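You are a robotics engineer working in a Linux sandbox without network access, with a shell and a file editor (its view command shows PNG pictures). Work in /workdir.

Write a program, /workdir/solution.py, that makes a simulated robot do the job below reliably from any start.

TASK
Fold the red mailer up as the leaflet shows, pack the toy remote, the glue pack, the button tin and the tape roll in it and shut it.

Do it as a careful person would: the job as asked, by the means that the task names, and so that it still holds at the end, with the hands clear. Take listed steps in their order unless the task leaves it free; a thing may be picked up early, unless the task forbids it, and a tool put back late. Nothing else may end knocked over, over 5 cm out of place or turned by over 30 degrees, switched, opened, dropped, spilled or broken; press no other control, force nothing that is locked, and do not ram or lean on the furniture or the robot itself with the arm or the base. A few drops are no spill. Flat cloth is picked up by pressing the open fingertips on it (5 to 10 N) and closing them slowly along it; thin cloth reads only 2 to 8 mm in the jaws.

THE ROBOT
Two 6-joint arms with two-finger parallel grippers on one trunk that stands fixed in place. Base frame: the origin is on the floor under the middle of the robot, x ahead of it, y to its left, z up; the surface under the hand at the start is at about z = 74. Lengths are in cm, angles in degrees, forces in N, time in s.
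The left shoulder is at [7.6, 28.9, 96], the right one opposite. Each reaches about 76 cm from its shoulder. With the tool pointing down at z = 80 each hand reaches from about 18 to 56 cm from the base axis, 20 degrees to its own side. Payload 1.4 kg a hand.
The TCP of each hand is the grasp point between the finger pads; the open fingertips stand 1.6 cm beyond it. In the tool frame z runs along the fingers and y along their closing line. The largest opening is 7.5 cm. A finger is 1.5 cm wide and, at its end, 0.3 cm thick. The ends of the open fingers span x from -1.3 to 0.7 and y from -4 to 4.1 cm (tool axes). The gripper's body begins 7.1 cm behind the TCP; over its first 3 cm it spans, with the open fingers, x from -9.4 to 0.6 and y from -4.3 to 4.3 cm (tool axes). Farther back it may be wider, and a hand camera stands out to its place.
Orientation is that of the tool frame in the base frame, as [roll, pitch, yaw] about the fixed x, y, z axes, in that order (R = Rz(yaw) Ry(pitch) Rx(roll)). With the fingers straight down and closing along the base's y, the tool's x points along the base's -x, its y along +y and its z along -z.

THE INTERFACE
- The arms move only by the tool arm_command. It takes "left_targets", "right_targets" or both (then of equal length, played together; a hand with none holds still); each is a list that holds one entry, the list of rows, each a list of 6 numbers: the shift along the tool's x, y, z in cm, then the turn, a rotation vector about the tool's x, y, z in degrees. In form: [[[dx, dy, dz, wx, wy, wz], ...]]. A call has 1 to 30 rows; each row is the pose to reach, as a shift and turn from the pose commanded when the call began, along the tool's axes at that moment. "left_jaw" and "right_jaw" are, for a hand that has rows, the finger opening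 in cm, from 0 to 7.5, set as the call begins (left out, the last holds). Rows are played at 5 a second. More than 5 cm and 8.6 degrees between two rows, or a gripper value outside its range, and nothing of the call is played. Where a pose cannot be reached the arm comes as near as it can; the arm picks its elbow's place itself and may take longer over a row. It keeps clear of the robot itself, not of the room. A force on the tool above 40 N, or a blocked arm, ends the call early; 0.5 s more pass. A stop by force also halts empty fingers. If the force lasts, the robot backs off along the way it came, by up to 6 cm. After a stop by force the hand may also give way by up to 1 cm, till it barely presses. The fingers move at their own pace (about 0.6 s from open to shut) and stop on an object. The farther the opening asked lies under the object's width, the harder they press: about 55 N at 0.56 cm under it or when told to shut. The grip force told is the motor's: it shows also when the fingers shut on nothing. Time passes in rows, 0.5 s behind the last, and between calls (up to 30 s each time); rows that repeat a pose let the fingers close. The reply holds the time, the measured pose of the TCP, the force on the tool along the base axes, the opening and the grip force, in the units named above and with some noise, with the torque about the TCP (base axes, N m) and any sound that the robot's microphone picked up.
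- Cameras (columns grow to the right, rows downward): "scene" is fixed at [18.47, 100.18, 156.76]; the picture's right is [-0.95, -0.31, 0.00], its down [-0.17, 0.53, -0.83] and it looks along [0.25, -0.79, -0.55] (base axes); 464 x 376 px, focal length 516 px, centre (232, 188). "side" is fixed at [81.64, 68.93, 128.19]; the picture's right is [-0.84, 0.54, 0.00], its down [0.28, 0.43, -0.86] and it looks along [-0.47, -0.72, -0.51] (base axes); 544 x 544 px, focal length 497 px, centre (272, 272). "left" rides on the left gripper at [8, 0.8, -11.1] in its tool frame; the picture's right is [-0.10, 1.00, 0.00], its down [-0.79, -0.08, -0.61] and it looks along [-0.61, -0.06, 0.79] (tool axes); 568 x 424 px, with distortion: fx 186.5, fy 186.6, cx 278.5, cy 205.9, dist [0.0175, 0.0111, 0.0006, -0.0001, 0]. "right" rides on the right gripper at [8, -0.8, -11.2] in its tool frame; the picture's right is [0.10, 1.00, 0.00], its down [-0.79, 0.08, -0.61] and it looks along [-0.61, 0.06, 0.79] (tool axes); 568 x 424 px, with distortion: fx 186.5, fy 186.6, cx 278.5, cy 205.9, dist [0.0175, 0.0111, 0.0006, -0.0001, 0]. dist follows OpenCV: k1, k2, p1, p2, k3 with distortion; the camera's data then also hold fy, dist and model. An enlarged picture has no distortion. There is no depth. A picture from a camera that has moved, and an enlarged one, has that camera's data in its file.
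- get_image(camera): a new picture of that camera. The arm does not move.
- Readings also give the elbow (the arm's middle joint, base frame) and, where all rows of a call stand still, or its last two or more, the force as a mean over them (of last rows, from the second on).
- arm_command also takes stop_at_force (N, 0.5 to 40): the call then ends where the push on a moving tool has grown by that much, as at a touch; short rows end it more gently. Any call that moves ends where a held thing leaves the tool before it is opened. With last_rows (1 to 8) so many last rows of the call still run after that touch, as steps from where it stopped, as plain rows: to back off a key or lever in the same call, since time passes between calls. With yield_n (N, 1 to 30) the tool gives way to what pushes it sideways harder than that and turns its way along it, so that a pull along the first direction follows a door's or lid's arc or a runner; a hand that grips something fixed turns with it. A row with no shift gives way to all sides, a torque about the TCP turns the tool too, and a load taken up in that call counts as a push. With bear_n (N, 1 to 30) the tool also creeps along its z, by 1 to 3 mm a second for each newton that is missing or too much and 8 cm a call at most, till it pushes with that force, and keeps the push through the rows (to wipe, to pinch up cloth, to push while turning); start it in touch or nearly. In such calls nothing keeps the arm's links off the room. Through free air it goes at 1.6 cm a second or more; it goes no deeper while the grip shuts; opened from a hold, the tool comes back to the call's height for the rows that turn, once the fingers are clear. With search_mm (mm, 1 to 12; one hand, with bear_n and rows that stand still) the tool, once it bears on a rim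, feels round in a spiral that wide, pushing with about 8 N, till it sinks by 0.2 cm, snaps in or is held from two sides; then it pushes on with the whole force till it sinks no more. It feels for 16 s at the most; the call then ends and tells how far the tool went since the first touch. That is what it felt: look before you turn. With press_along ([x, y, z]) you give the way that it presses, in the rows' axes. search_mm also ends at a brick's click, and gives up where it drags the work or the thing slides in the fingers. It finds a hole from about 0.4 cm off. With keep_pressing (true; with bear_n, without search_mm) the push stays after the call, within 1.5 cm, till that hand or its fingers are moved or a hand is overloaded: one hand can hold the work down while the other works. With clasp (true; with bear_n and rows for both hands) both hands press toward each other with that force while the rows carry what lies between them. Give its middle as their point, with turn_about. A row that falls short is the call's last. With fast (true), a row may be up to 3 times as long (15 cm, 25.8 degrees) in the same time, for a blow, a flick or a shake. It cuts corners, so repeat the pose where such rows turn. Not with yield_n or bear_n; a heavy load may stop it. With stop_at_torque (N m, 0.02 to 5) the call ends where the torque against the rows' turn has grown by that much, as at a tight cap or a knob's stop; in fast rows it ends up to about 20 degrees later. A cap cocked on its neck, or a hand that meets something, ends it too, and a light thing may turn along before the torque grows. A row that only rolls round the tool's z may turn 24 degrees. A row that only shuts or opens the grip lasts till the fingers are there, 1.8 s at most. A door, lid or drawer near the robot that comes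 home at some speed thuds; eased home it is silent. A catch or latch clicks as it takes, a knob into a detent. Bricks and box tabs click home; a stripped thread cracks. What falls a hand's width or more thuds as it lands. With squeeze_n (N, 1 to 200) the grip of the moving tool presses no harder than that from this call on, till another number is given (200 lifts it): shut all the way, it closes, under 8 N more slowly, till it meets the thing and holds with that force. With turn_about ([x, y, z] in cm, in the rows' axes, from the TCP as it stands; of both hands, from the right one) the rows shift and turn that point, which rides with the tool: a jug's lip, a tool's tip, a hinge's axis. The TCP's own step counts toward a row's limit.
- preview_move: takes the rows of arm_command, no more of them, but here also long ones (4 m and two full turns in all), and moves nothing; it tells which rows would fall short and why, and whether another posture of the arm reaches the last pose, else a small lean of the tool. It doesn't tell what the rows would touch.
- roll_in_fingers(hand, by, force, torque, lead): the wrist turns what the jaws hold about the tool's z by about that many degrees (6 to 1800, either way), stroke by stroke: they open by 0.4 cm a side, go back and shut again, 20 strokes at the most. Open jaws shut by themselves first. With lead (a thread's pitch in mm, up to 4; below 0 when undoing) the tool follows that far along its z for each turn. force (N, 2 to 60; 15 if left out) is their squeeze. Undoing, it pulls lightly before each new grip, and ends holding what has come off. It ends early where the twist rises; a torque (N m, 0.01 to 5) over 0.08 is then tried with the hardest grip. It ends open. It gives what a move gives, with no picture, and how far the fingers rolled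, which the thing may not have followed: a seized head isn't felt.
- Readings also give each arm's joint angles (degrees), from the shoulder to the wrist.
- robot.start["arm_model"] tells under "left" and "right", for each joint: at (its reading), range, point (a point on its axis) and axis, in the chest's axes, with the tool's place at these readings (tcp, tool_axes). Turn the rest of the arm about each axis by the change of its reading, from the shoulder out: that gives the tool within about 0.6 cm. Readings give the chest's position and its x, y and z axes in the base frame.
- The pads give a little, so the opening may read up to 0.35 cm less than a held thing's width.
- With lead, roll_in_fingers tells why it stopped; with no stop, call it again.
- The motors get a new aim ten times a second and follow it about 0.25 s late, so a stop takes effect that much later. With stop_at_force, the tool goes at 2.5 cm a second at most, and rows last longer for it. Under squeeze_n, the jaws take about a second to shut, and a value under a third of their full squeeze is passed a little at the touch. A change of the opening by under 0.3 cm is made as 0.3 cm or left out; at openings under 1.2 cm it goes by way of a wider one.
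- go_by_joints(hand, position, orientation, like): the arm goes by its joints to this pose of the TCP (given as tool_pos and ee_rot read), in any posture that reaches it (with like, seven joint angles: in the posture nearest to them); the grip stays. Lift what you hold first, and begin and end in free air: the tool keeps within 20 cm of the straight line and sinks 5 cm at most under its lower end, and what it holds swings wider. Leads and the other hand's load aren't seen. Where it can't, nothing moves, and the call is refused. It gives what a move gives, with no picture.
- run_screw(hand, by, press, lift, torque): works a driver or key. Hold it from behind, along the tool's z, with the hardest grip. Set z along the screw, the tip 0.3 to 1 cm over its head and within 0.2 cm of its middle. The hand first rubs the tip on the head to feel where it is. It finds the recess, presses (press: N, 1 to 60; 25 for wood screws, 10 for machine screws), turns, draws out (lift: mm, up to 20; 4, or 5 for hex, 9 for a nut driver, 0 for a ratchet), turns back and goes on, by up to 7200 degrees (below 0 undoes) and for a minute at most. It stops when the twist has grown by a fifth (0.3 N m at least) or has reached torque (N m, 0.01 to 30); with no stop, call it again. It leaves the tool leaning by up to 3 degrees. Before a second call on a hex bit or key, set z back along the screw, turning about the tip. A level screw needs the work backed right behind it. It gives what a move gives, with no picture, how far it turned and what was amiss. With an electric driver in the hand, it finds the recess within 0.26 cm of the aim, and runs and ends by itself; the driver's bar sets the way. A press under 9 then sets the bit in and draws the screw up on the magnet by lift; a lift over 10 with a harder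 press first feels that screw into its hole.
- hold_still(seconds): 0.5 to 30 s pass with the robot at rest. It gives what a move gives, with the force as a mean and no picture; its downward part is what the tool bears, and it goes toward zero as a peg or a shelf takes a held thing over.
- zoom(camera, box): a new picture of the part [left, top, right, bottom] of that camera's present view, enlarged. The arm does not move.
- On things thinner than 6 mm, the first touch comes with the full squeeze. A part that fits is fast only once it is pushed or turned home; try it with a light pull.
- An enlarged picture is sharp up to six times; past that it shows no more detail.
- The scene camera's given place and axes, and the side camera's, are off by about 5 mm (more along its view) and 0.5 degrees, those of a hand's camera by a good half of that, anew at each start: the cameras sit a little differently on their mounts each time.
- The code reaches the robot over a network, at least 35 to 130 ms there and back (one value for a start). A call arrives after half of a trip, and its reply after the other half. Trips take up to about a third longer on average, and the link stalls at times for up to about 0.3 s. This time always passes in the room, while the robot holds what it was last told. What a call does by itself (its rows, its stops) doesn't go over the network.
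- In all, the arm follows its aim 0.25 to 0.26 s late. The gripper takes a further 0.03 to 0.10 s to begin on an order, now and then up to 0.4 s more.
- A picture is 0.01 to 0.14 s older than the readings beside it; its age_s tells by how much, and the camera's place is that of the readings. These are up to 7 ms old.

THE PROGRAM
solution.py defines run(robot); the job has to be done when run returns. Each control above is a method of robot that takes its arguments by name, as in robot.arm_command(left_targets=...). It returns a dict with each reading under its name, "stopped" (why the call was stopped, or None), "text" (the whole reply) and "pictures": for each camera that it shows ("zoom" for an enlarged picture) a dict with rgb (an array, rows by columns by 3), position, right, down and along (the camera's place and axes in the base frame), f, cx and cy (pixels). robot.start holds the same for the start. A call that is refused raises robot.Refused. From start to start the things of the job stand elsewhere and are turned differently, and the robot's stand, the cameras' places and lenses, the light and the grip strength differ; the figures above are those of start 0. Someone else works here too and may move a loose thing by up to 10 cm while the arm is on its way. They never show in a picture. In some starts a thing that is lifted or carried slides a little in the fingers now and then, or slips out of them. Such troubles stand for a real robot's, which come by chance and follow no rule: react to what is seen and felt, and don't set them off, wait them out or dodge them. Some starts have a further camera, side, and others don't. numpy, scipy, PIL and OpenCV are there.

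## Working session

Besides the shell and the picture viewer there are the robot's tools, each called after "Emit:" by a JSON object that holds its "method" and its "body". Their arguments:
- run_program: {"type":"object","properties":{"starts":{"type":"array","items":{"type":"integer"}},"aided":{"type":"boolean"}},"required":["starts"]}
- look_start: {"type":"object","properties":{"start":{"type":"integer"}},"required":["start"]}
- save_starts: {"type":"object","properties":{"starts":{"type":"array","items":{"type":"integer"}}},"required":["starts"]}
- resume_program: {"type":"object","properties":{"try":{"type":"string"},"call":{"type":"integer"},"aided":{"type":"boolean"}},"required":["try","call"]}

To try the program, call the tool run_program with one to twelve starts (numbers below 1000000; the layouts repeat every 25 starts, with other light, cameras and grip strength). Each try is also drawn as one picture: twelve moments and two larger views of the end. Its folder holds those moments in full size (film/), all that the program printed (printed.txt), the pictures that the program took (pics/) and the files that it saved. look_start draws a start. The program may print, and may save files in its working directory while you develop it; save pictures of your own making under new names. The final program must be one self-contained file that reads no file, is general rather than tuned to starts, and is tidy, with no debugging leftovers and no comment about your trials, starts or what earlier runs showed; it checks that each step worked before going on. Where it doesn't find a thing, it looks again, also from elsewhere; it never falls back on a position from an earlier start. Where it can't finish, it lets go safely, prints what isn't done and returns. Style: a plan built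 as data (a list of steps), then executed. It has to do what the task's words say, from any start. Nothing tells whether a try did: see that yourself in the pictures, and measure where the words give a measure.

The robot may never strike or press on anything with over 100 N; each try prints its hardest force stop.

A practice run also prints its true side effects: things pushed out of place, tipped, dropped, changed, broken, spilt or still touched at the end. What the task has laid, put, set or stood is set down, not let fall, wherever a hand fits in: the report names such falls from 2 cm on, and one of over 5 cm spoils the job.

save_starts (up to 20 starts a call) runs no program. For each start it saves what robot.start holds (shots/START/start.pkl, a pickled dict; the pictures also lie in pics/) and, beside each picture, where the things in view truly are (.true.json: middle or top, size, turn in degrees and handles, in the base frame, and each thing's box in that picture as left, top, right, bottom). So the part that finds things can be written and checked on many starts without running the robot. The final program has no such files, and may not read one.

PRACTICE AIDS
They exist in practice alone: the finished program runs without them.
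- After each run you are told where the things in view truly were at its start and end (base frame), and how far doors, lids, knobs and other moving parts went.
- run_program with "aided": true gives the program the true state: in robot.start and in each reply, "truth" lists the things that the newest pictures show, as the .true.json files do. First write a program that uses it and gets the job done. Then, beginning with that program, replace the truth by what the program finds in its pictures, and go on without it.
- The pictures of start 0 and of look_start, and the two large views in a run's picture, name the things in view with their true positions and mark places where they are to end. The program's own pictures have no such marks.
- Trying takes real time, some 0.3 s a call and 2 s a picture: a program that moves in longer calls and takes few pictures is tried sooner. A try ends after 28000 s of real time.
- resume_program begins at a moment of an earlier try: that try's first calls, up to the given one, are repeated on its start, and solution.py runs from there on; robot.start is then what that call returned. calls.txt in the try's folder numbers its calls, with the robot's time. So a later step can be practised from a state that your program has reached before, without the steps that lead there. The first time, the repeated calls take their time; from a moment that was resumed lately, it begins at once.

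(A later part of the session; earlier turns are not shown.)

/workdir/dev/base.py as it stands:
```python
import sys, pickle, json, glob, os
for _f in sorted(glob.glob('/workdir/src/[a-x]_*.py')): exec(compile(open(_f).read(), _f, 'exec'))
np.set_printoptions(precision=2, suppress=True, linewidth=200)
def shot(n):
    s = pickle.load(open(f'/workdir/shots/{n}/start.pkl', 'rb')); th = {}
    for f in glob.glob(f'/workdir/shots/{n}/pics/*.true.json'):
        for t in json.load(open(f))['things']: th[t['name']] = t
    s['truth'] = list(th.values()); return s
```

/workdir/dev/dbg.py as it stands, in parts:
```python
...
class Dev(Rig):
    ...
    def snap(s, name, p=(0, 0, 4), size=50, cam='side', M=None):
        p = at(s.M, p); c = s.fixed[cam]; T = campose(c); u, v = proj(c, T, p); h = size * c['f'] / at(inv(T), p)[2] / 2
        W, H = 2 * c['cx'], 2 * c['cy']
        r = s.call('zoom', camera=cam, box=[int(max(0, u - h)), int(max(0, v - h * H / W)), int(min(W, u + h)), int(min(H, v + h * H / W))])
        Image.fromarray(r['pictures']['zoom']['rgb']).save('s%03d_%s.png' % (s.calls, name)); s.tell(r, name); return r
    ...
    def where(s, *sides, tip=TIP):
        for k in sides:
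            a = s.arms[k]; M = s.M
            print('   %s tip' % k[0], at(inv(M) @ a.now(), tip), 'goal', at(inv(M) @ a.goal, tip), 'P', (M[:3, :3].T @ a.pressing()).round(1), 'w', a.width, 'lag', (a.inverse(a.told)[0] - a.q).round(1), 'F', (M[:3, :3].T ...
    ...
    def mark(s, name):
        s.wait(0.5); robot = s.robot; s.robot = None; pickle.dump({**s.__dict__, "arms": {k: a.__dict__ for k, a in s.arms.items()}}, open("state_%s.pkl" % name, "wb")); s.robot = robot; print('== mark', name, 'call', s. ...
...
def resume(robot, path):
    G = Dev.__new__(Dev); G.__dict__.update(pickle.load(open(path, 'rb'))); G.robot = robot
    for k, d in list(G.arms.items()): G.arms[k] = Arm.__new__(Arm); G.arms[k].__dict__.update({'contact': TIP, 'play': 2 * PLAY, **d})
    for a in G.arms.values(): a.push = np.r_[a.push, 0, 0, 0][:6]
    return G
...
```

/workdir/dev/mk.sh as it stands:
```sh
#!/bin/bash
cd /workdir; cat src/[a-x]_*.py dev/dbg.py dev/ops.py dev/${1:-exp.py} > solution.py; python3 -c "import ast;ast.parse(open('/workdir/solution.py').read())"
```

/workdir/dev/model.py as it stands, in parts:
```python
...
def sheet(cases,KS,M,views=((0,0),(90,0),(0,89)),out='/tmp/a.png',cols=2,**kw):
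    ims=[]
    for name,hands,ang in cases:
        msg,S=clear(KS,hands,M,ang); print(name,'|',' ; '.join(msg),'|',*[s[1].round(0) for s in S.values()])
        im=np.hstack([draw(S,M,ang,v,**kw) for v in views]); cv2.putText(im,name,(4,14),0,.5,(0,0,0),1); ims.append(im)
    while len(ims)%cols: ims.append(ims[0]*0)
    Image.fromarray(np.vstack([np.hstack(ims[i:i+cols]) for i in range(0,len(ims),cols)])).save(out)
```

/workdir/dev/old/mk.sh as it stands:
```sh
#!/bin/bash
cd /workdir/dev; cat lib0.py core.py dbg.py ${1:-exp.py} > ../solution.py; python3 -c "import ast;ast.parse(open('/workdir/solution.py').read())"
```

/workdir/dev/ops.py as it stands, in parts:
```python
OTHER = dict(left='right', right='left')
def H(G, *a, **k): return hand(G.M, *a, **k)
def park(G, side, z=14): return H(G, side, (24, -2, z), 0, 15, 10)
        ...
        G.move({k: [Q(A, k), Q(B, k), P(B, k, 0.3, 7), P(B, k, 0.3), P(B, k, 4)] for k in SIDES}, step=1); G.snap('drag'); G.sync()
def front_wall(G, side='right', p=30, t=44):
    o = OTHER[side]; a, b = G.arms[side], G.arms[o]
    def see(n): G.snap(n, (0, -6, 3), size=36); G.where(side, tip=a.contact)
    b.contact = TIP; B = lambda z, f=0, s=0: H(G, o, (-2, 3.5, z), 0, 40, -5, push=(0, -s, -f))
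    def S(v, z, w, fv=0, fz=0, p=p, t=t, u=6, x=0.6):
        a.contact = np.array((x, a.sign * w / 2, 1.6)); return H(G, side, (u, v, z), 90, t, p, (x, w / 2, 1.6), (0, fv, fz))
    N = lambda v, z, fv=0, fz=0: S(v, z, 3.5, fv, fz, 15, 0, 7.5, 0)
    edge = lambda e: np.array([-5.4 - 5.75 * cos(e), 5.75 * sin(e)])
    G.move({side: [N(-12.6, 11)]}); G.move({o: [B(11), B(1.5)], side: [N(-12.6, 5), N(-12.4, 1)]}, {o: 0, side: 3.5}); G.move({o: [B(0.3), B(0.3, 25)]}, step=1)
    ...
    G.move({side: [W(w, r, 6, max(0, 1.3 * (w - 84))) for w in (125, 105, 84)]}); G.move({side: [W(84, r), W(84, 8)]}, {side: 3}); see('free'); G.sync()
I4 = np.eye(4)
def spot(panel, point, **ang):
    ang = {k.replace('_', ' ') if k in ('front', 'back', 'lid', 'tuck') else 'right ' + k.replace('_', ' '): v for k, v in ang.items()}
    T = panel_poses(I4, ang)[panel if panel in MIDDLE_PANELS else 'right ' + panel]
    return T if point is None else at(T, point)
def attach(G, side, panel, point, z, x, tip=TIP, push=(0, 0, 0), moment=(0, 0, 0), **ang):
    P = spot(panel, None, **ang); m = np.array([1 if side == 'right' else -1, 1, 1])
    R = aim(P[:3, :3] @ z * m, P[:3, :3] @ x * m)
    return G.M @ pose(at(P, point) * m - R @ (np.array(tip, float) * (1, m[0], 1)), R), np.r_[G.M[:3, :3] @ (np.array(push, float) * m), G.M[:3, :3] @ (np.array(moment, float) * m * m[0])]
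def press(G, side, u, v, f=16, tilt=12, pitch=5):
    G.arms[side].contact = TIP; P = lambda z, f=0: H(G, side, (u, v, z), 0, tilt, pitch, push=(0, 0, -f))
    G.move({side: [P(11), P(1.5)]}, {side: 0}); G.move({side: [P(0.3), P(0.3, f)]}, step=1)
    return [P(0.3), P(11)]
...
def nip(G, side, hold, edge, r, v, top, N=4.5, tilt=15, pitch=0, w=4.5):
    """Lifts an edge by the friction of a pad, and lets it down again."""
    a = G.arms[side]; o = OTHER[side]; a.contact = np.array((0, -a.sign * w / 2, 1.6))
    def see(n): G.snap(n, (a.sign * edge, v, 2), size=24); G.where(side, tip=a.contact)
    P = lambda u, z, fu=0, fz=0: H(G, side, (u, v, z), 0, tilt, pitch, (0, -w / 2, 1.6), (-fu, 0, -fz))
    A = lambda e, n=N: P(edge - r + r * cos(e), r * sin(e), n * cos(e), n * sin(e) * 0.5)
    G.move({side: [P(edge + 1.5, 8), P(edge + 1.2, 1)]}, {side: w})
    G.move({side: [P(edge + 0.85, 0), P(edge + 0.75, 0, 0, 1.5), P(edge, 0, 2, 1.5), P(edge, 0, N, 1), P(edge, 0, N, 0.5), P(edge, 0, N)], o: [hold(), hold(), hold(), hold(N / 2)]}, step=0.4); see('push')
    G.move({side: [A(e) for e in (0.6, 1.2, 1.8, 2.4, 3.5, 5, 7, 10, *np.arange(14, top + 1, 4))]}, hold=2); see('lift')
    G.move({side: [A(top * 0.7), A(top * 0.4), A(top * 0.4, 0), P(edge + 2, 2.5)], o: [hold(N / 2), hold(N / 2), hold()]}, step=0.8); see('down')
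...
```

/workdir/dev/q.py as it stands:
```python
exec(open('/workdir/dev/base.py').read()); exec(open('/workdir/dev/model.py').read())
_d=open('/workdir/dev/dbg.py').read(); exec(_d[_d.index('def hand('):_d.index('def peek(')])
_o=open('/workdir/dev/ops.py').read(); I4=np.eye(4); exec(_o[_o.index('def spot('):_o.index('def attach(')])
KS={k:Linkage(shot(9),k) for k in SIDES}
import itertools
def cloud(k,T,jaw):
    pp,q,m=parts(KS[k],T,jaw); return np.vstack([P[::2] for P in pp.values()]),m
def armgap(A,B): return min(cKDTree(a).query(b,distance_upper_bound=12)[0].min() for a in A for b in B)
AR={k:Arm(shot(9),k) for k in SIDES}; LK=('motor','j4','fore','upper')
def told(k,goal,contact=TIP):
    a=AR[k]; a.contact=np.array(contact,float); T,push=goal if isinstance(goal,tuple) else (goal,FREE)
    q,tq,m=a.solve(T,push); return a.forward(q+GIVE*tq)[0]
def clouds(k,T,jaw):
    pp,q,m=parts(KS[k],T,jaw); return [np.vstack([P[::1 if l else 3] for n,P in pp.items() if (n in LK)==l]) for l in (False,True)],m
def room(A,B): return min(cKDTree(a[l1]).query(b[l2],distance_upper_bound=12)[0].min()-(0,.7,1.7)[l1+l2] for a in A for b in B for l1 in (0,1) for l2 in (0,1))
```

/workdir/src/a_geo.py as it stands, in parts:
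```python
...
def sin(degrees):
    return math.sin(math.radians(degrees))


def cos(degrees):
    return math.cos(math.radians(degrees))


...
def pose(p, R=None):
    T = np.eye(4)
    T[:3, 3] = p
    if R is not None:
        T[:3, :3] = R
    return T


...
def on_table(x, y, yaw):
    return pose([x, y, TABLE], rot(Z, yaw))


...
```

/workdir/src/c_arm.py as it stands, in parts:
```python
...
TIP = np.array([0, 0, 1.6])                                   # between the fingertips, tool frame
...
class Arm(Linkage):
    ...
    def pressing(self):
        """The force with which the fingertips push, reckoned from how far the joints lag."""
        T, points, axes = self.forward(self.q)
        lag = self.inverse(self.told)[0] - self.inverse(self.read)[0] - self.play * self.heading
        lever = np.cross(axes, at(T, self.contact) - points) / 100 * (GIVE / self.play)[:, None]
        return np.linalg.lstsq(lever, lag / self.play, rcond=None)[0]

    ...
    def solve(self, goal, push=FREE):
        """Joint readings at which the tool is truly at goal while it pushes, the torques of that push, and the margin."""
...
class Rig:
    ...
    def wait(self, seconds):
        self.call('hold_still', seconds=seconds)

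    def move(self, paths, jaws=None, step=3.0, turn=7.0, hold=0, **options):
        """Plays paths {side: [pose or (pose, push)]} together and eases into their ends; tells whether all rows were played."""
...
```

```bash
cd /workdir; cp dev/ops.py dev/old/ops_046.py; python3 - <<'E'
s=open('dev/ops.py').read()
head=s[:s.index('def front_wall(')]
mid=s[s.index('I4 = np.eye(4)'):s.index('def press(')]
new='''
def seer(G, side, p, size=30, *more):
    def see(n): G.snap(n, (G.arms[side].sign * p[0], *p[1:]), size=size); G.where(side, tip=G.arms[side].contact); G.where(*more)
    return see
def nip_ear(G, side, top=42, N=7, w=4.5, v=-7.6):
    o = OTHER[side]; a = G.arms[side]; see = seer(G, side, (12, -7, 2), 24); edge, r = 15.35, 4.85
    G.arms[o].contact = TIP; B = lambda z, f=0, s=0: H(G, o, (-3, v, z), 0, 25, -8, push=(-s, 0, -f))
    a.contact = np.array((0, -a.sign * w / 2, 1.6))
    P = lambda u, z, fu=0, fz=0: H(G, side, (u, v, z), 0, 12, -6, (0.6, -w / 2, 1.6), (-fu, 0, -fz))
    A = lambda e, n=N: P(edge - r + r * cos(e), r * sin(e), n * cos(e), n * sin(e) * 0.8)
    G.move({o: [B(9), B(1.5)], side: [P(edge + 1.5, 8), P(edge + 1.2, 1)]}, {o: 0, side: w}); G.move({o: [B(0.3), B(0.3, 20)]}, step=1)
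    hold = lambda s=0: B(0.3, 20, s)
    G.move({side: [P(edge + 0.85, 0), P(edge + 0.75, 0, 0, 1.5), P(edge, 0, 2, 1.5), P(edge, 0, 4.5, 1), P(edge, 0, 4.5, 0.5), P(edge, 0, 5.5), P(edge, 0, N)], o: [hold(), hold(), hold(), hold(2), hold(2), hold(3), hold(N / 2)]}, step=0.4); see('push')
    G.move({side: [A(e) for e in (0.6, 1.2, 1.8, 2.4, 3.5, 5, 7, 10, *np.arange(14, top + 1, 4))]}, hold=2); see('lift')
    G.move({side: [A(top * 0.7, 5), A(top * 0.4, 3), A(top * 0.4, 0), P(edge + 2, 2.5)], o: [hold(N / 2), hold(2), hold()]}, step=0.8); see('down')
    return [B(0.3), B(9)]
def WALL(G, side, w, r=3.2, f=0, m=0, u=4, t=44, up=0):
    G.arms[side].contact = np.array((0.6, 0, 1.6))
    return H(G, side, (u, -5.4 - r * cos(w), 0.15 + r * sin(w) + up), 90, t, 90 - w, (0.6, 0, 1.6), (0, 0, -f), (-m, 0, 0))
def bend(w): return min(0.55 * w + 5, 1.1 * w)
def raise_front(G, side, up, w0=58, g=12):
    o = OTHER[side]; a = G.arms[side]; see = seer(G, side, (5, -6, 3), 36, o); a.contact = TIP
    E = lambda w=0, e=45, f=0, m=0: attach(G, side, 'front ear', (12.6, -8.5, 0.15), (-cos(g), sin(g), 0), -Y, push=(0, 0, -f), moment=(-m, 0, 0), front=w, front_ear=e)
    def slid(du, dz): T = E()[0].copy(); T[:3, 3] += G.M[:3, :3] @ (a.sign * du, 0, dz); return T
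    G.move({side: [slid(4, 2), slid(3.6, -0.1), slid(1, -0.1), slid(0, 0)]}, {side: 2.6}, step=0.8); see('under')
    G.move({side: [E()]}, {side: 0}, hold=4); see('pinch')
    G.move({o: up, side: [E(0, 45, 3)]})
    G.move({side: [E(w, 45 - w / 6, 7, bend(w) + 7 * 3.1 * cos(w)) for w in np.linspace(0, w0, 9)], o: [WALL(G, o, w0, 10)]}, {o: 3.5}, hold=2); see('raised')
    G.move({o: [WALL(G, o, w0)]}, step=1.5); G.move({o: [WALL(G, o, w0)]}, {o: 0}, hold=4); see('taken')
    G.move({side: [E(w0, 45 - w0 / 6)], o: [WALL(G, o, w0, f=8, m=bend(w0) + 8 * 3.2 * cos(w0))]}, hold=1)
    T = E(w0, 45 - w0 / 6)[0]; G.move({side: [T, T, T @ pose([0, 0, -5]), park(G, side)]}, {side: 3}); see('alone')
def overbend(G, side):
    a = G.arms[side]; see = seer(G, side, (0, -6, 3), 36); r = 3.2
    top = max(w for w in range(110, 143) if a.solve(WALL(G, side, w)[0])[2] > 4); print('top', top)
    for ww in ((70, 90), (110, 125), (top,)):
        G.move({side: [WALL(G, side, w, r, 12, bend(w) + 12 * r * cos(w)) for w in ww]}); see('w%d' % ww[-1])
    G.wait(10)
    G.move({side: [WALL(G, side, w, r, 8, max(0, 1.3 * (w - 84))) for w in (125, 105, 88)]}); see('back')
def front_ear(G, side, top=157, w=88):
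    a = G.arms[side]; a.contact = TIP; see = seer(G, side, (10, -4, 3), 30, OTHER[side])
    E = lambda e, s=2.3, m=0: attach(G, side, 'front ear', (14.3, -5.4 - s, 0.15), Y, -X, moment=(0, 0, m), front=w, front_ear=e)
    G.move({side: [E(12, 11)]}, {side: 4.5})
    G.move({side: [E(12)]}, step=2); G.move({side: [E(12)]}, {side: 0}, hold=3); see('grasp')
    G.move({side: [E(e, m=e / 18) for e in np.linspace(12, top, 9)]}, turn=8, hold=5); see('folded')
    G.move({side: [E(e) for e in np.linspace(top, 88, 5)]}, turn=8); G.move({side: [E(88), E(88), E(88, 11)]}, {side: 3.5}); see('free')
def back_ear(G, side, top=163):
    o = OTHER[side]; a = G.arms[side]; a.contact = TIP; see = seer(G, side, (10, 6, 3), 30, o)
    def A(e, r=3.4):
        f = min(e, 150) / 60
        return H(G, side, spot('back ear', (10.5 + r, 7.4, -0.3), back_ear=e), 0, np.interp(e, (15, 120), (40, 5)), 0, push=(-f * sin(e), 0, f * cos(e)))
    G.move({side: [H(G, side, (17.5, 7.4, 11), 0, 30, 0), H(G, side, (17.5, 7.4, 2), 0, 40, 0)], o: [WALL(G, o, 86), WALL(G, o, 84, up=3)]}, {side: 0}); see('lifted')
    G.move({side: [H(G, side, (16.8, 7.4, 0.7), 0, 40, 0), A(15)]}, step=0.8); see('under')
    G.move({o: [WALL(G, o, 84), WALL(G, o, 92, f=10, m=15)]}, step=1); see('down')
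    G.move({side: [A(e) for e in np.linspace(15, top, 11)]}, step=1, turn=4, hold=5); see('folded')
    G.move({side: [A(140), A(115), A(90), A(75), A(75, 9)]}, step=1.5); see('free')
'''
open('dev/ops.py','w').write(head+mid+new)
E
cat > dev/exp.py <<'E'
def run(robot):
    G = resume(robot, '/workdir/runs/025_start9/state_drag.pkl')
    up = nip_ear(G, 'right')
    if G.ang['right front ear'] < 10: return
    raise_front(G, 'right', up); overbend(G, 'left'); G.mark('front')
    front_ear(G, 'right'); back_ear(G, 'right'); G.mark('rears')
E
bash dev/mk.sh; python3 dev/dry.py 9 39 2.5 -90 | grep -E "IK|ARMS|Error|BODY|top"
```

```text
  BODY call 28 left row 29 x 12.7
  BODY call 29 left row 7 x 12.7
  BODY call 31 left row 6 x 14.6
  BODY call 32 left row 4 x 14.1
  BODY call 34 left row 3 x 13.8
  BODY call 35 left row 16 x 13.8
top 140
  ARMS call 51 gap 0.2 row 27 hands
  ARMS call 52 gap 0.2 row 0 hands
  ARMS call 54 gap 0.2 row 0 hands
```

```bash
cd /workdir; cat > /tmp/t.py <<'E'
exec(open('/workdir/dev/q.py').read())
exec(open('/workdir/dev/ops.py').read())
class G: M=on_table(39,2.5,-90); arms=AR
E=lambda e,s=2.3,z=Y:attach(G,'right','front ear',(14.3,-5.4-s,0.15),z,-X,front=88,front_ear=e)[0]
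cases=[]
for u,t in ((4,44),(6,44),(5,50)):
  for e in (120,157):
    cases.append(('u%d t%d e%d'%(u,t,e),{'left':(WALL(G,'left',88,u=u,t=t)[0],0.3),'right':(E(e),0.3)},{'front':88,'right front ear':e}))
sheet(cases,KS,G.M)
E
python3 /tmp/t.py
```

```text
u4 t44 e120 | l.f+/front 0.0 ; l.f-/front 0.0 ; r.f+/Rfront ear 0.0 ; r.f-/Rfront ear 0.0 | [ 28.  22. 134.  -2.  53. -54.] [38. 45. 88. 45. 91.  8.]
u4 t44 e157 | l.f+/front 0.0 ; l.f-/front 0.0 ; r.f+/front 0.0 ; r.f+/Rfront ear 0.0 ; r.f-/Rfront ear 0.0 ; ARMS 0.1 f+-body | [ 28.  22. 134.  -2.  53. -54.] [ 45.  44.  91.  44.  91. -23.]
u6 t44 e120 | l.f+/front 0.0 ; l.f+/Lfront ear 1.0 ; l.f-/front 0.0 ; l.f-/Lfront ear 1.0 ; r.f+/Rfront ear 0.0 ; r.f-/Rfront ear 0.0 | [ 25.  21. 136.   0.  52. -58.] [38. 45. 88. 45. 91.  8.]
u6 t44 e157 | l.f+/front 0.0 ; l.f+/Lfront ear 1.0 ; l.f-/front 0.0 ; l.f-/Lfront ear 1.0 ; r.f+/front 0.0 ; r.f+/Rfront ear 0.0 ; r.f-/Rfront ear 0.0 ; ARMS 1.5 f+-body | [ 25.  21. 136.   0.  52. -58.] [ 45.  44.  91.  44.  91. -23.]
u5 t50 e120 | l.f+/front 0.0 ; l.f+/Lfront ear 0.9 ; l.f-/front 0.0 ; l.f-/Lfront ear 0.9 ; r.f+/Rfront ear 0.0 ; r.f-/Rfront ear 0.0 | [ 24.  22. 138.  -7.  46. -56.] [38. 45. 88. 45. 91.  8.]
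u5 t50 e157 | l.f+/front 0.0 ; l.f+/Lfront ear 0.9 ; l.f-/front 0.0 ; l.f-/Lfront ear 0.9 ; r.f+/front 0.0 ; r.f+/Rfront ear 0.0 ; r.f-/Rfront ear 0.0 ; ARMS 1.5 f+-body | [ 24.  22. 138.  -7.  46. -56.] [ 45.  44.  91.  44.  91. -23.]
```

View /tmp/a.png

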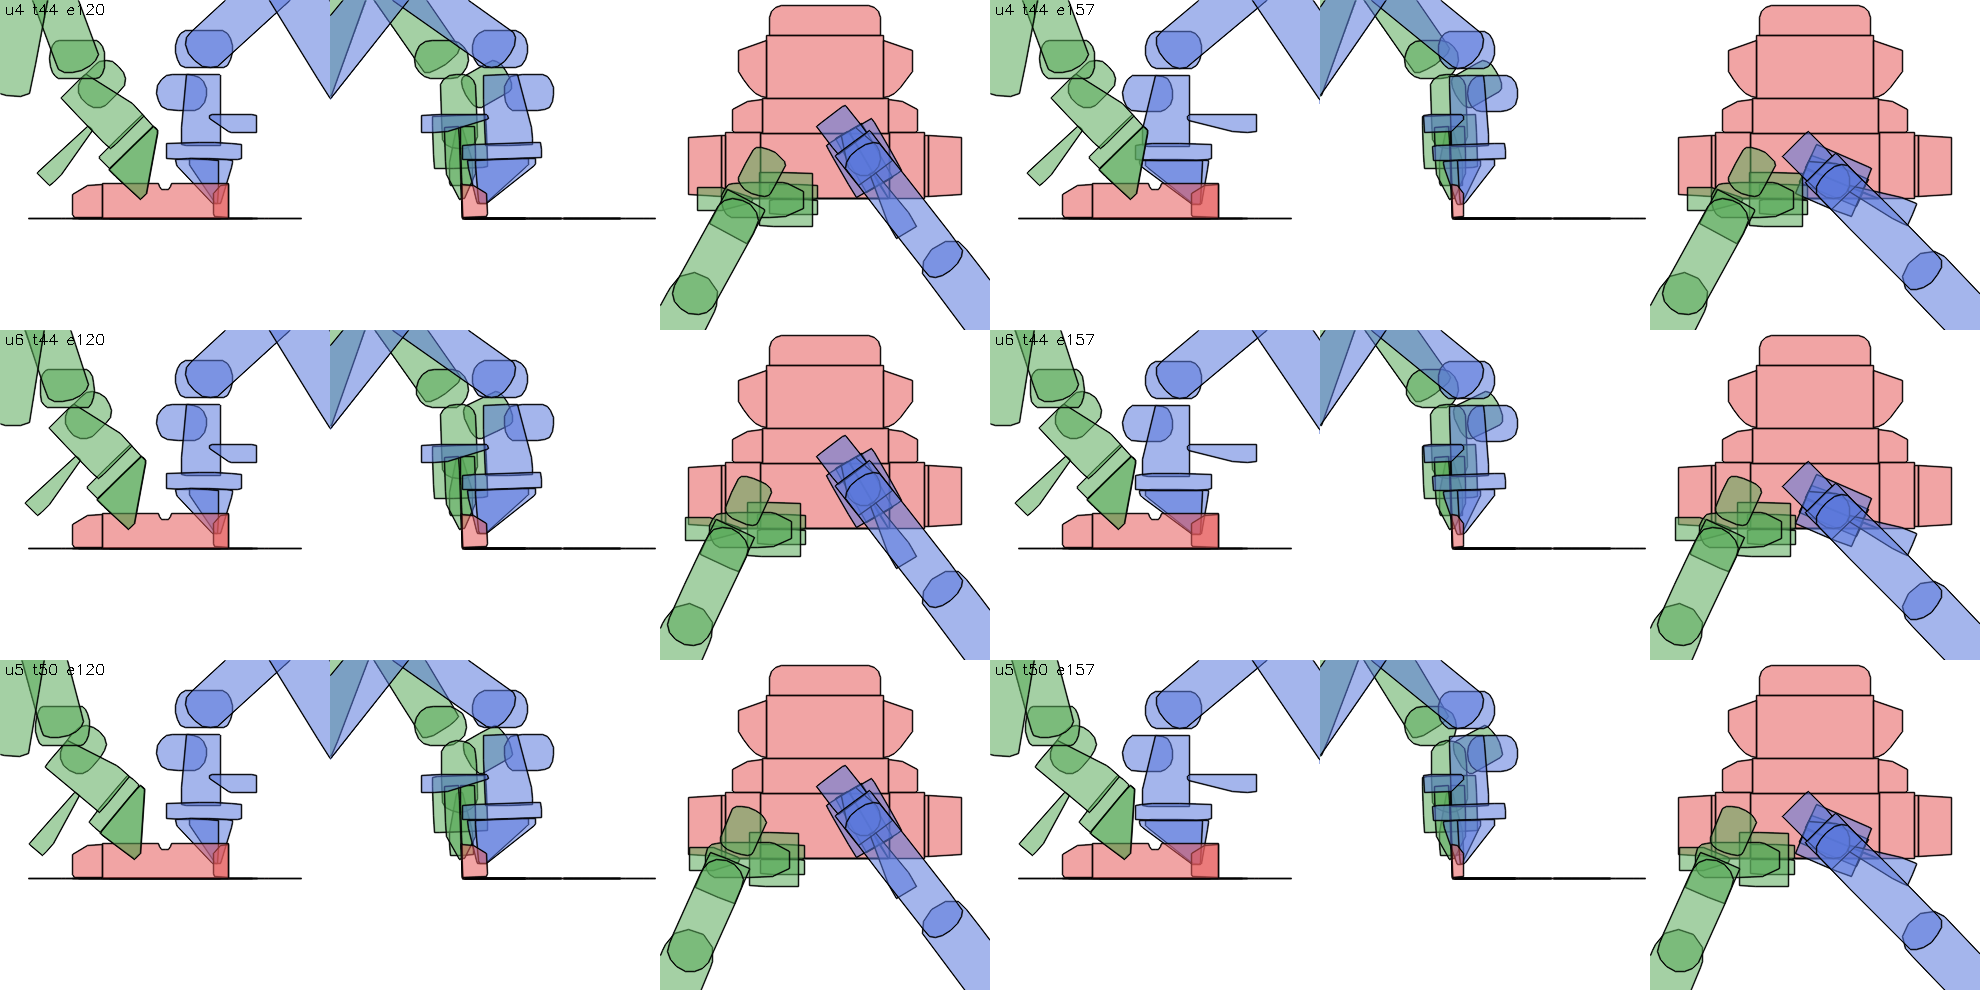

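```bash
cd /workdir; sed -i "s/(14.3, -5.4 - s, 0.15), Y, -X, moment/(14.3, -5.4 - s, 0.15), (0.2, 1, 0), -X, moment/; s/f=0, m=0, u=4, t=44, up=0/f=0, m=0, u=5.5, t=44, up=0/" dev/ops.py; bash dev/mk.sh; GAP=3 python3 dev/dry.py 9 39 2.5 -90 | grep -E "IK|ARMS|Error|BODY|top"
```

```text
  BODY call 28 left row 29 x 12.5
  BODY call 29 left row 7 x 12.5
  BODY call 31 left row 6 x 14.5
  BODY call 32 left row 4 x 14.0
  BODY call 34 left row 3 x 13.7
  BODY call 35 left row 16 x 13.7
top 139
  ARMS call 51 gap 2.4 row 24 hands
  ARMS call 52 gap 2.5 row 0 hands
  ARMS call 54 gap 2.3 row 0 hands
```

Emit:
{"method": "resume_program", "body": {"try": "025_start9", "call": 14, "aided": true}}

```text
start 9: the program ran to its end; ended at 39 s after 8 calls; force stops 0; side effects: mailer front is still touched; picture: runs/047_start9/film.png
truly, at the start (base frame, cm): red mailer middle [42.2, 4.6, 74.1], turned -92.0 degrees; toy remote middle [46.3, 36.3, 75.7], turned -5.0 degrees; red mailer inside top [42.6, 4.6, 74.3], turned -92.0 degrees; glue pack middle [49.2, -38.2, 75.8], turned -130.0 degrees; button tin middle [39.8, -32.4, 75.8], turned -122.0 degrees; tape roll middle [33.4, 37.8, 75.7], turned 83.0 degrees; red mailer right front ear middle [33.6, -8.0, 74.1], turned to -0.0 degrees (shut 90.0, open 0.0); red mailer right wall top middle [41.7, -12.4, 74.1], turned to 0.0 degrees (shut 90.0, open 0.0); red mailer right outer wall middle [41.8, -9.2, 74.1], turned to -0.0 degrees (shut 90.0, open 0.0); red mailer right inner wall middle [41.5, -15.6, 74.1], turned to 0.0 degrees (shut 90.0, open 0.0); red mailer left front ear middle [34.5, 17.7, 74.1], turned to -0.0 degrees (shut 90.0, open 0.0); red mailer front wall middle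 [34.0, 4.9, 74.1], turned to -0.0 degrees (shut 90.0, open 0.0); red mailer right back ear middle [50.0, -8.6, 74.1], turned to 0.0 degrees (shut 90.0, open 0.0); red mailer left outer wall middle [42.7, 18.3, 74.1], turned to -0.0 degrees (shut 90.0, open 0.0); red mailer left wall top middle [42.8, 21.6, 74.1], turned to 0.0 degrees (shut 90.0, open 0.0); red mailer left inner wall middle [42.9, 24.7, 74.1], turned to 0.0 degrees (shut 90.0, open 0.0)
truly, at the end (base frame, cm): red mailer middle [39.0, 2.5, 74.2], turned -90.0 degrees; toy remote middle [46.3, 36.3, 75.7], turned -5.0 degrees; red mailer inside top [39.4, 2.5, 74.3], turned -90.0 degrees; glue pack middle [49.2, -38.2, 75.8], turned -130.0 degrees; button tin middle [39.8, -32.4, 75.8], turned -122.0 degrees; tape roll middle [33.4, 37.8, 75.7], turned 83.0 degrees; red mailer front wall middle [30.7, 2.6, 74.1], turned to -0.0 degrees (shut 90.0, open 0.0); red mailer right front ear middle [30.7, -10.3, 74.5], turned to 8.3 degrees (shut 90.0, open 0.0); red mailer right wall top middle [38.8, -14.5, 74.2], turned to -0.0 degrees (shut 90.0, open 0.0); red mailer right outer wall middle [38.9, -11.3, 74.2], turned to 0.0 degrees (shut 90.0, open 0.0); red mailer right inner wall middle [38.8, -17.7, 74.2], turned to -0.0 degrees (shut 90.0, open 0.0); red mailer left front ear middle [30.9, 15.4, 74.2], turned to 0.0 degrees (shut 90.0, open 0.0); red mailer right back ear middle [47.0, -10.4, 74.2], turned to 0.0 degrees (shut 90.0, open 0.0); red mailer back wall middle [47.3, 2.4, 74.2], turned to -0.0 degrees (shut 90.0, open 0.0); red mailer left outer wall middle [39.1, 16.3, 74.2], turned to 0.0 degrees (shut 90.0, open 0.0); red mailer left wall top middle [39.1, 19.5, 74.2], turned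 to 0.0 degrees (shut 90.0, open 0.0)
truly, parts that move: red mailer right front ear turns from 90 (shut) to 0 (open) degrees: -0 at the start, -0 to 8.3 on the way, 8.3 at the end; red mailer right wall top turns from 90 (shut) to 0 (open) degrees: 0 at the start, 0 to 0 on the way, -0 at the end; red mailer right outer wall turns from 90 (shut) to 0 (open) degrees: -0 at the start, -0 to -0 on the way, 0 at the end; red mailer right inner wall turns from 90 (shut) to 0 (open) degrees: 0 at the start, 0 to 0 on the way, -0 at the end; red mailer left front ear turns from 90 (shut) to 0 (open) degrees: -0 at the start, -0 to -0 on the way, 0 at the end; red mailer front wall turns from 90 (shut) to 0 (open) degrees: -0 at the start, -0 to -0 on the way, -0 at the end; red mailer right back ear turns from 90 (shut) to 0 (open) degrees: 0 at the start, 0 to 0 on the way, 0 at the end; red mailer left outer wall turns from 90 (shut) to 0 (open) degrees: -0 at the start, -0 to -0 on the way, 0 at the end
  [18 push]  (39.0, 2.5, 74.2, -90.0, 0)
   r tip [14.97 -6.99  0.04] goal [15.35 -7.   -0.06] P [-6.3  0.3  0.2] w 4.61 lag [ 1.7  0.2 -1.8 -5.  -7.6  2.3] F [ 8.7 -4.4  1.1]
  [20 lift] RFE=8 (39.0, 2.5, 74.2, -90.0, 0)
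   r tip [12.02 -6.42  2.96] goal [14.1  -7.    3.18] P [-0.8  0.6  0.9] w 4.54 lag [ 0.3 -1.3 -1.  -0.3 -0.8  0.5] F [-0.2  0.6 -3.4]
  [22 down] RFE=8 (39.0, 2.5, 74.2, -90.0, 0)
   r tip [17.48 -7.05  2.47] goal [17.35 -7.    2.44] P [-0.4  0.1 -0.5] w 4.54 lag [-0.3 -1.6  0.8  0.2  0.6 -0.6] F [-2.6  3.7 -3. ]
```

```bash
cd /workdir; python3 - <<'E'
s=open('dev/ops.py').read()
s=s.replace("top=42, N=7, w=4.5","top=42, N=4.5, w=4.5").replace("H(G, side, (u, v, z), 0, 12, -6, (0.6, -w / 2, 1.6), (-fu, 0, -fz))","H(G, side, (u, v, z), 0, 15, 0, (0, -w / 2, 1.6), (-fu, 0, -fz))").replace("n * sin(e) * 0.8","n * sin(e) * 0.5")
s=s.replace("P(edge, 0, 4.5, 1), P(edge, 0, 4.5, 0.5), P(edge, 0, 5.5), P(edge, 0, N)]","P(edge, 0, N, 1), P(edge, 0, N, 0.5), P(edge, 0, N)]").replace("hold(2), hold(2), hold(3), hold(N / 2)]","hold(N / 2)]").replace("A(top * 0.7, 5), A(top * 0.4, 3)","A(top * 0.7), A(top * 0.4, 3)")
s=s.replace('''    def slid(du, dz): T = E()[0].copy(); T[:3, 3] += G.M[:3, :3] @ (a.sign * du, 0, dz); return T
    G.move({side: [slid(4, 2), slid(3.6, -0.1), slid(1, -0.1), slid(0, 0)]}, {side: 2.6}, step=0.8); see('under')
''','''    S = lambda u, z, fu=0, fz=0: H(G, side, (u, -8.5, z), 0, 38, 0, (0, -1.3, 1.6), (-fu, 0, -fz))
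    G.move({side: [S(16.8, 2), S(16.3, 0.15), S(16.1, 0.15, 0, 1.5), S(15.6, 0.15, 1.5, 1.5), S(14.9, 0.15, 2, 1.5), S(14.8, 0.2, 1.5, 0.5)]}, {side: 2.6}, step=0.4); see('skim'); G.where(side, tip=(0, -a.sign * 1.3, 1.6))
    G.move({side: [S(14.2, 0.7), E()]}, step=0.6); see('under')
''')
open('dev/ops.py','w').write(s)
E
sed -i "s/nip_ear(G, 'right')/nip_ear(G, 'right', 22)/; s/< 10: return/< 3: return/" dev/exp.py; bash dev/mk.sh; GAP=3 python3 dev/dry.py 9 39 2.5 -90 | grep -E "IK|ARMS|Error|top"
```

```text
top 139
  ARMS call 53 gap 2.4 row 24 hands
  ARMS call 54 gap 2.5 row 0 hands
  ARMS call 56 gap 2.3 row 0 hands
```

Emit:
{"method": "resume_program", "body": {"try": "025_start9", "call": 14, "aided": true}}

```text
start 9: the program ran to its end; ended at 37 s after 8 calls; force stops 0; side effects: mailer front is still touched; picture: runs/048_start9/film.png
truly, at the start (base frame, cm): red mailer middle [42.2, 4.6, 74.1], turned -92.0 degrees; toy remote middle [46.3, 36.3, 75.7], turned -5.0 degrees; red mailer inside top [42.6, 4.6, 74.3], turned -92.0 degrees; glue pack middle [49.2, -38.2, 75.8], turned -130.0 degrees; button tin middle [39.8, -32.4, 75.8], turned -122.0 degrees; tape roll middle [33.4, 37.8, 75.7], turned 83.0 degrees; red mailer right front ear middle [33.6, -8.0, 74.1], turned to -0.0 degrees (shut 90.0, open 0.0); red mailer right wall top middle [41.7, -12.4, 74.1], turned to 0.0 degrees (shut 90.0, open 0.0); red mailer right outer wall middle [41.8, -9.2, 74.1], turned to -0.0 degrees (shut 90.0, open 0.0); red mailer right inner wall middle [41.5, -15.6, 74.1], turned to 0.0 degrees (shut 90.0, open 0.0); red mailer left front ear middle [34.5, 17.7, 74.1], turned to -0.0 degrees (shut 90.0, open 0.0);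 red mailer front wall middle [34.0, 4.9, 74.1], turned to -0.0 degrees (shut 90.0, open 0.0); red mailer right back ear middle [50.0, -8.6, 74.1], turned to 0.0 degrees (shut 90.0, open 0.0); red mailer left outer wall middle [42.7, 18.3, 74.1], turned to -0.0 degrees (shut 90.0, open 0.0); red mailer left wall top middle [42.8, 21.6, 74.1], turned to 0.0 degrees (shut 90.0, open 0.0); red mailer left inner wall middle [42.9, 24.7, 74.1], turned to 0.0 degrees (shut 90.0, open 0.0)
truly, at the end (base frame, cm): red mailer middle [39.0, 2.5, 74.2], turned -90.0 degrees; toy remote middle [46.3, 36.3, 75.7], turned -5.0 degrees; red mailer inside top [39.4, 2.5, 74.3], turned -90.0 degrees; glue pack middle [49.2, -38.2, 75.8], turned -130.0 degrees; button tin middle [39.8, -32.4, 75.8], turned -122.0 degrees; tape roll middle [33.4, 37.8, 75.7], turned 83.0 degrees; red mailer front wall middle [30.7, 2.6, 74.1], turned to -0.0 degrees (shut 90.0, open 0.0); red mailer right front ear middle [30.7, -10.3, 74.3], turned to 2.7 degrees (shut 90.0, open 0.0); red mailer right wall top middle [38.9, -14.5, 74.2], turned to -0.0 degrees (shut 90.0, open 0.0); red mailer right outer wall middle [38.9, -11.2, 74.2], turned to 0.0 degrees (shut 90.0, open 0.0); red mailer right inner wall middle [38.8, -17.7, 74.2], turned to -0.0 degrees (shut 90.0, open 0.0); red mailer left front ear middle [30.9, 15.4, 74.2], turned to 0.0 degrees (shut 90.0, open 0.0); red mailer back wall middle [47.3, 2.4, 74.2], turned to -0.0 degrees (shut 90.0, open 0.0); red mailer right back ear middle [47.0, -10.4, 74.2], turned to 0.0 degrees (shut 90.0, open 0.0); red mailer left outer wall middle [39.1, 16.3, 74.2], turned to 0.0 degrees (shut 90.0, open 0.0); red mailer left wall top middle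 [39.1, 19.5, 74.2], turned to 0.0 degrees (shut 90.0, open 0.0)
truly, parts that move: red mailer right front ear turns from 90 (shut) to 0 (open) degrees: -0 at the start, -0 to 2.7 on the way, 2.7 at the end; red mailer right wall top turns from 90 (shut) to 0 (open) degrees: 0 at the start, 0 to 0 on the way, -0 at the end; red mailer right outer wall turns from 90 (shut) to 0 (open) degrees: -0 at the start, -0 to -0 on the way, 0 at the end; red mailer right inner wall turns from 90 (shut) to 0 (open) degrees: 0 at the start, 0 to 0 on the way, -0 at the end; red mailer left front ear turns from 90 (shut) to 0 (open) degrees: -0 at the start, -0 to -0 on the way, 0 at the end; red mailer front wall turns from 90 (shut) to 0 (open) degrees: -0 at the start, -0 to -0 on the way, -0 at the end; red mailer right back ear turns from 90 (shut) to 0 (open) degrees: 0 at the start, 0 to 0 on the way, 0 at the end; red mailer left outer wall turns from 90 (shut) to 0 (open) degrees: -0 at the start, -0 to -0 on the way, 0 at the end
  [18 push]  (39.0, 2.5, 74.2, -90.0, 0)
   r tip [14.93 -7.49  0.01] goal [15.35 -7.6  -0.  ] P [-3.5  0.1  1.5] w 4.61 lag [ 1.2  0.3 -1.5 -3.  -4.9  1.8] F [ 8.  -2.9  0.9]
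  [20 lift] RFE=3 (39.0, 2.5, 74.2, -90.0, 0)
   r tip [12.98 -7.38  2.28] goal [15.   -7.6   1.82] P [-0.4  0.7 -0.2] w 4.54 lag [ 0.5 -1.4 -0.8 -0.4 -0.6  0.6] F [ 1.7  0.3 -3.1]
  [22 down] RFE=3 (39.0, 2.5, 74.2, -90.0, 0)
   r tip [17.2  -7.73  2.34] goal [17.35 -7.6   2.5 ] P [0.5 0.4 1. ] w 4.54 lag [-0.5 -1.7  0.7  0.6 -0.4 -0.7] F [-2.4  3.1 -0.8]
```

```bash
cd /workdir; python3 - <<'E'
s=open('dev/ops.py').read()
a=s.index("    G.move({side: [P(edge + 0.85, 0)"); b=s.index("    return [B(0.3), B(9)]")
s=s[:a]+'''    for i in range(4):
        G.move({side: [P(edge + 0.85, 0), P(edge + 0.75, 0, 0, 1.5), P(edge, 0, 2, 1.5), P(edge, 0, N, 1.5), P(edge, 0, N, 1)], o: [hold(), hold(), hold(), hold(N / 2)]}, step=0.4, hold=1); G.where(side, tip=a.contact)
        G.move({side: [A(e) for e in (1, 2.5, 5, 9, 14, 20, 26, top)]}, hold=1); see('lift')
        held = a.pressing() @ G.M[:3, 0] * -a.sign > N / 2
        G.move({side: [A(top * 0.7), A(top * 0.4, 3), A(top * 0.4, 0), P(edge + 1.5, 1)] if held else [A(top, 0), P(edge + 1.5, 3), P(edge + 1.2, 1)], o: [hold(N / 2), hold(2), hold()]}, step=0.8); see('down')
        if held: break
        N = 3.5
'''+s[b:]
s=s.replace("A = lambda e, n=N: P(edge - r + r * cos(e), r * sin(e), n * cos(e), n * sin(e) * 0.5)","A = lambda e, k=1: P(edge - r + r * cos(e), r * sin(e), k * N * cos(e), k * N * sin(e) * 0.5)").replace("A(top * 0.4, 3)","A(top * 0.4, 0.7)")
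open('dev/ops.py','w').write(s)
E
sed -i "s/nip_ear(G, 'right', 22)/nip_ear(G, 'right', 32)/" dev/exp.py; bash dev/mk.sh; GAP=3 python3 dev/dry.py 9 39 2.5 -90 | grep -E "IK|ARMS|Error|top"
```

```text
top 139
  ARMS call 67 gap 2.4 row 24 hands
  ARMS call 68 gap 2.5 row 0 hands
  ARMS call 70 gap 2.3 row 0 hands
```

Emit:
{"method": "resume_program", "body": {"try": "025_start9", "call": 14, "aided": true}}

```text
start 9: the program ran to its end; ended at 131 s after 58 calls; force stops 0; side effects: none; picture: runs/049_start9/film.png
truly, at the start (base frame, cm): red mailer middle [42.2, 4.6, 74.1], turned -92.0 degrees; toy remote middle [46.3, 36.3, 75.7], turned -5.0 degrees; red mailer inside top [42.6, 4.6, 74.3], turned -92.0 degrees; glue pack middle [49.2, -38.2, 75.8], turned -130.0 degrees; button tin middle [39.8, -32.4, 75.8], turned -122.0 degrees; tape roll middle [33.4, 37.8, 75.7], turned 83.0 degrees; red mailer right front ear middle [33.6, -8.0, 74.1], turned to -0.0 degrees (shut 90.0, open 0.0); red mailer right wall top middle [41.7, -12.4, 74.1], turned to 0.0 degrees (shut 90.0, open 0.0); red mailer right outer wall middle [41.8, -9.2, 74.1], turned to -0.0 degrees (shut 90.0, open 0.0); red mailer right inner wall middle [41.5, -15.6, 74.1], turned to 0.0 degrees (shut 90.0, open 0.0); red mailer left front ear middle [34.5, 17.7, 74.1], turned to -0.0 degrees (shut 90.0, open 0.0); red mailer front wall middle [34.0, 4.9, 74.1], turned to -0.0 degrees (shut 90.0, open 0.0); red mailer right back ear middle [50.0, -8.6, 74.1], turned to 0.0 degrees (shut 90.0, open 0.0); red mailer left outer wall middle [42.7, 18.3, 74.1], turned to -0.0 degrees (shut 90.0, open 0.0); red mailer left wall top middle [42.8, 21.6, 74.1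], turned to 0.0 degrees (shut 90.0, open 0.0); red mailer left inner wall middle [42.9, 24.7, 74.1], turned to 0.0 degrees (shut 90.0, open 0.0)
truly, at the end (base frame, cm): red mailer middle [44.0, 6.6, 74.2], turned -103.0 degrees; toy remote middle [46.3, 36.3, 75.7], turned -5.0 degrees; red mailer inside top [44.4, 6.5, 74.3], turned -103.0 degrees; glue pack middle [49.2, -38.7, 75.8], turned -128.0 degrees; button tin middle [39.7, -33.1, 75.8], turned -120.0 degrees; tape roll middle [33.4, 37.8, 75.7], turned 83.0 degrees; red mailer front wall middle [36.0, 8.4, 74.8], turned to 13.7 degrees (shut 90.0, open 0.0); red mailer right back ear middle [49.0, -7.8, 74.2], turned to 0.0 degrees (shut 90.0, open 0.0); red mailer right wall top middle [40.1, -10.0, 74.2], turned to 0.2 degrees (shut 90.0, open 0.0); red mailer right inner wall middle [39.4, -13.1, 74.2], turned to 0.4 degrees (shut 90.0, open 0.0); red mailer right outer wall middle [40.9, -6.8, 74.2], turned to -0.0 degrees (shut 90.0, open 0.0); red mailer right front ear middle [33.3, -4.1, 75.2], turned to 10.8 degrees (shut 90.0, open 0.0); red mailer right lid wing middle [57.4, -8.7, 74.2], turned to 0.0 degrees (shut 90.0, open 0.0); red mailer left front ear middle [39.0, 20.9, 74.8], turned to -0.2 degrees (shut 90.0, open 0.0); red mailer back wall middle [52.1, 4.7, 74.2], turned to 0.0 degrees (shut 90.0, open 0.0); red mailer left outer wall middle [47.1, 20.0, 74.2], turned to 0.0 degrees (shut 90.0, open 0.0)
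truly, parts that move: red mailer right front ear turns from 90 (shut) to 0 (open) degrees: -0 at the start, -0.1 to 44.9 on the way, 10.8 at the end; red mailer right wall top turns from 90 (shut) to 0 (open) degrees: 0 at the start, -0.1 to 3.3 on the way, 0.2 at the end; red mailer right outer wall turns from 90 (shut) to 0 (open) degrees: -0 at the start, -11.2 to 1.9 on the way, -0 at the end; red mailer right inner wall turns from 90 (shut) to 0 (open) degrees: 0 at the start, 0 to 5.4 on the way, 0.4 at the end; red mailer left front ear turns from 90 (shut) to 0 (open) degrees: -0 at the start, -0.2 to -0 on the way, -0.2 at the end; red mailer front wall turns from 90 (shut) to 0 (open) degrees: -0 at the start, -0.2 to 53.1 on the way, 13.7 at the end; red mailer right back ear turns from 90 (shut) to 0 (open) degrees: 0 at the start, 0 to 0 on the way, 0 at the end; red mailer left outer wall turns from 90 (shut) to 0 (open) degrees: -0 at the start, -0 to 2.5 on the way, 0 at the end
 [-3.3  2.   0. ]
   l tip [-5.24 -9.17  1.26] goal [-5.07 -5.53  3.76] P [-2.8  4.1 -6.7] w 0.0 lag [ -1.5  -4.1   4.2  -2.    3.  -16.7] F [ 0.5  3.4 -2.3]
  [58 folded] front=9 back=-0 RO=2 (42.9, 0.9, 75.0, -103.0, 9)
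   r tip [ 9.8  -5.52 -0.05] goal [ 7.  -4.   2.5] P [-4.3 -0.3 -0.6] w 0.0 lag [-0.5 -6.   1.5 -3.5 -5.6 -1.1] F [-0.5  5.6  2.7]
   l tip [-5.22 -9.25  1.28] goal [-5.07 -5.53  3.76] P [-3.   4.2 -6.4] w 0.0 lag [ -1.5  -4.    4.2  -2.    3.  -16.8] F [ 0.9  3.6 -2.9]
  [61 free] front=14 RFE=11 RO=1 (43.3, 1.2, 74.2, -102.0, 0)
   r tip [11.29 -3.11  7.84] goal [10.63 -1.99 11.28] P [-1.7  0.6  7.6] w 3.49 lag [-1.4 -7.3  0.3 -1.2 -2.9 -0.6] F [-0.9  1.6 -2.4]
   l tip [-5.23 -9.27  1.29] goal [-5.07 -5.53  3.76] P [-3.   4.2 -6.4] w 0.0 lag [ -1.6  -4.    4.1  -2.    3.  -16.8] F [-0.6  2.7 -3. ]
  [63 lifted] front=14 RFE=11 (43.3, 1.2, 74.2, -102.0, 0)
   r tip [18.9   5.21  0.18] goal [17.5  7.4  2. ] P [-1.4  2.6  4.3] w 0.0 lag [-0.1  0.6 -1.4 -2.6 -5.2 -1. ] F [ 0.7 -3.5  6.2]
   l tip [-3.81 -6.48  5.69] goal [-5.07 -5.78  6.75] P [ 0.8  5.5 -6.7] w 0.0 lag [ -0.6  -6.    4.6  -0.6   1.2 -16.9] F [-1.2 -0.6 -3.7]
  [65 under] front=14 RFE=11 (43.9, 4.1, 74.2, -102.0, 0)
   r tip [15.9   5.61  0.13] goal [13.9  7.4  0.6] P [-6.   2.4 -3. ] w 0.0 lag [ 2.   1.5 -0.7 -4.9 -1.9  0.6] F [ 6.5 -3.6 13.5]
   l tip [-3.8  -6.47  5.72] goal [-5.07 -5.78  6.75] P [ 0.8  5.6 -6.7] w 0.0 lag [ -0.6  -6.    4.6  -0.7   1.2 -16.9] F [-0.1 -0.4 -3.6]
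  [67 down] front=14 RFE=11 (43.9, 4.1, 74.2, -102.0, 0)
   r tip [15.86  5.62  0.13] goal [13.9  7.4  0.6] P [-5.9  2.4 -2.9] w 0.0 lag [ 1.9  1.5 -0.7 -4.8 -1.9  0.5] F [ 6.1 -3.2 14. ]
   l tip [-5.47 -9.76  1.03] goal [-5.07 -5.27  3.76] P [-6.8  3.8 -5. ] w 0.0 lag [ -2.1  -1.9   1.6   1.4   2.7 -18.2] F [-0.4 -5.3  1.8]
  [69 folded] front=14 RFE=11 (44.1, 6.8, 74.2, -103.0, 0)
   r tip [10.2   5.72  0.09] goal [7.38 7.4  1.57] P [-5.3  1.5  0.6] w 0.0 lag [ 0.6  0.  -0.5 -6.  -4.7  0.7] F [ 7.6 -8.4 13.5]
   l tip [-5.47 -9.74  1.05] goal [-5.07 -5.27  3.76] P [-6.6  3.8 -5.4] w 0.0 lag [ -2.1  -2.    1.7   1.3   2.8 -18.1] F [ 0.3 -3.7  1.8]
  [71 free] front=14 RFE=11 (44.0, 6.6, 74.2, -103.0, 0)
   r tip [13.06  5.97  5.35] goal [13.26  7.4   8.73] P [ 1.7  2.9 13.5] w 0.0 lag [-2.1 -5.4 -1.4  0.1 -5.8 -1.8] F [-1.9  2.7 -2.3]
   l tip [-5.47 -9.71  1.05] goal [-5.07 -5.27  3.76] P [-6.4  3.7 -5.7] w 0.0 lag [ -2.1  -2.    1.8   1.2   2.8 -18.1] F [-0.1 -4.4  1.3]
== mark rears call 72
```

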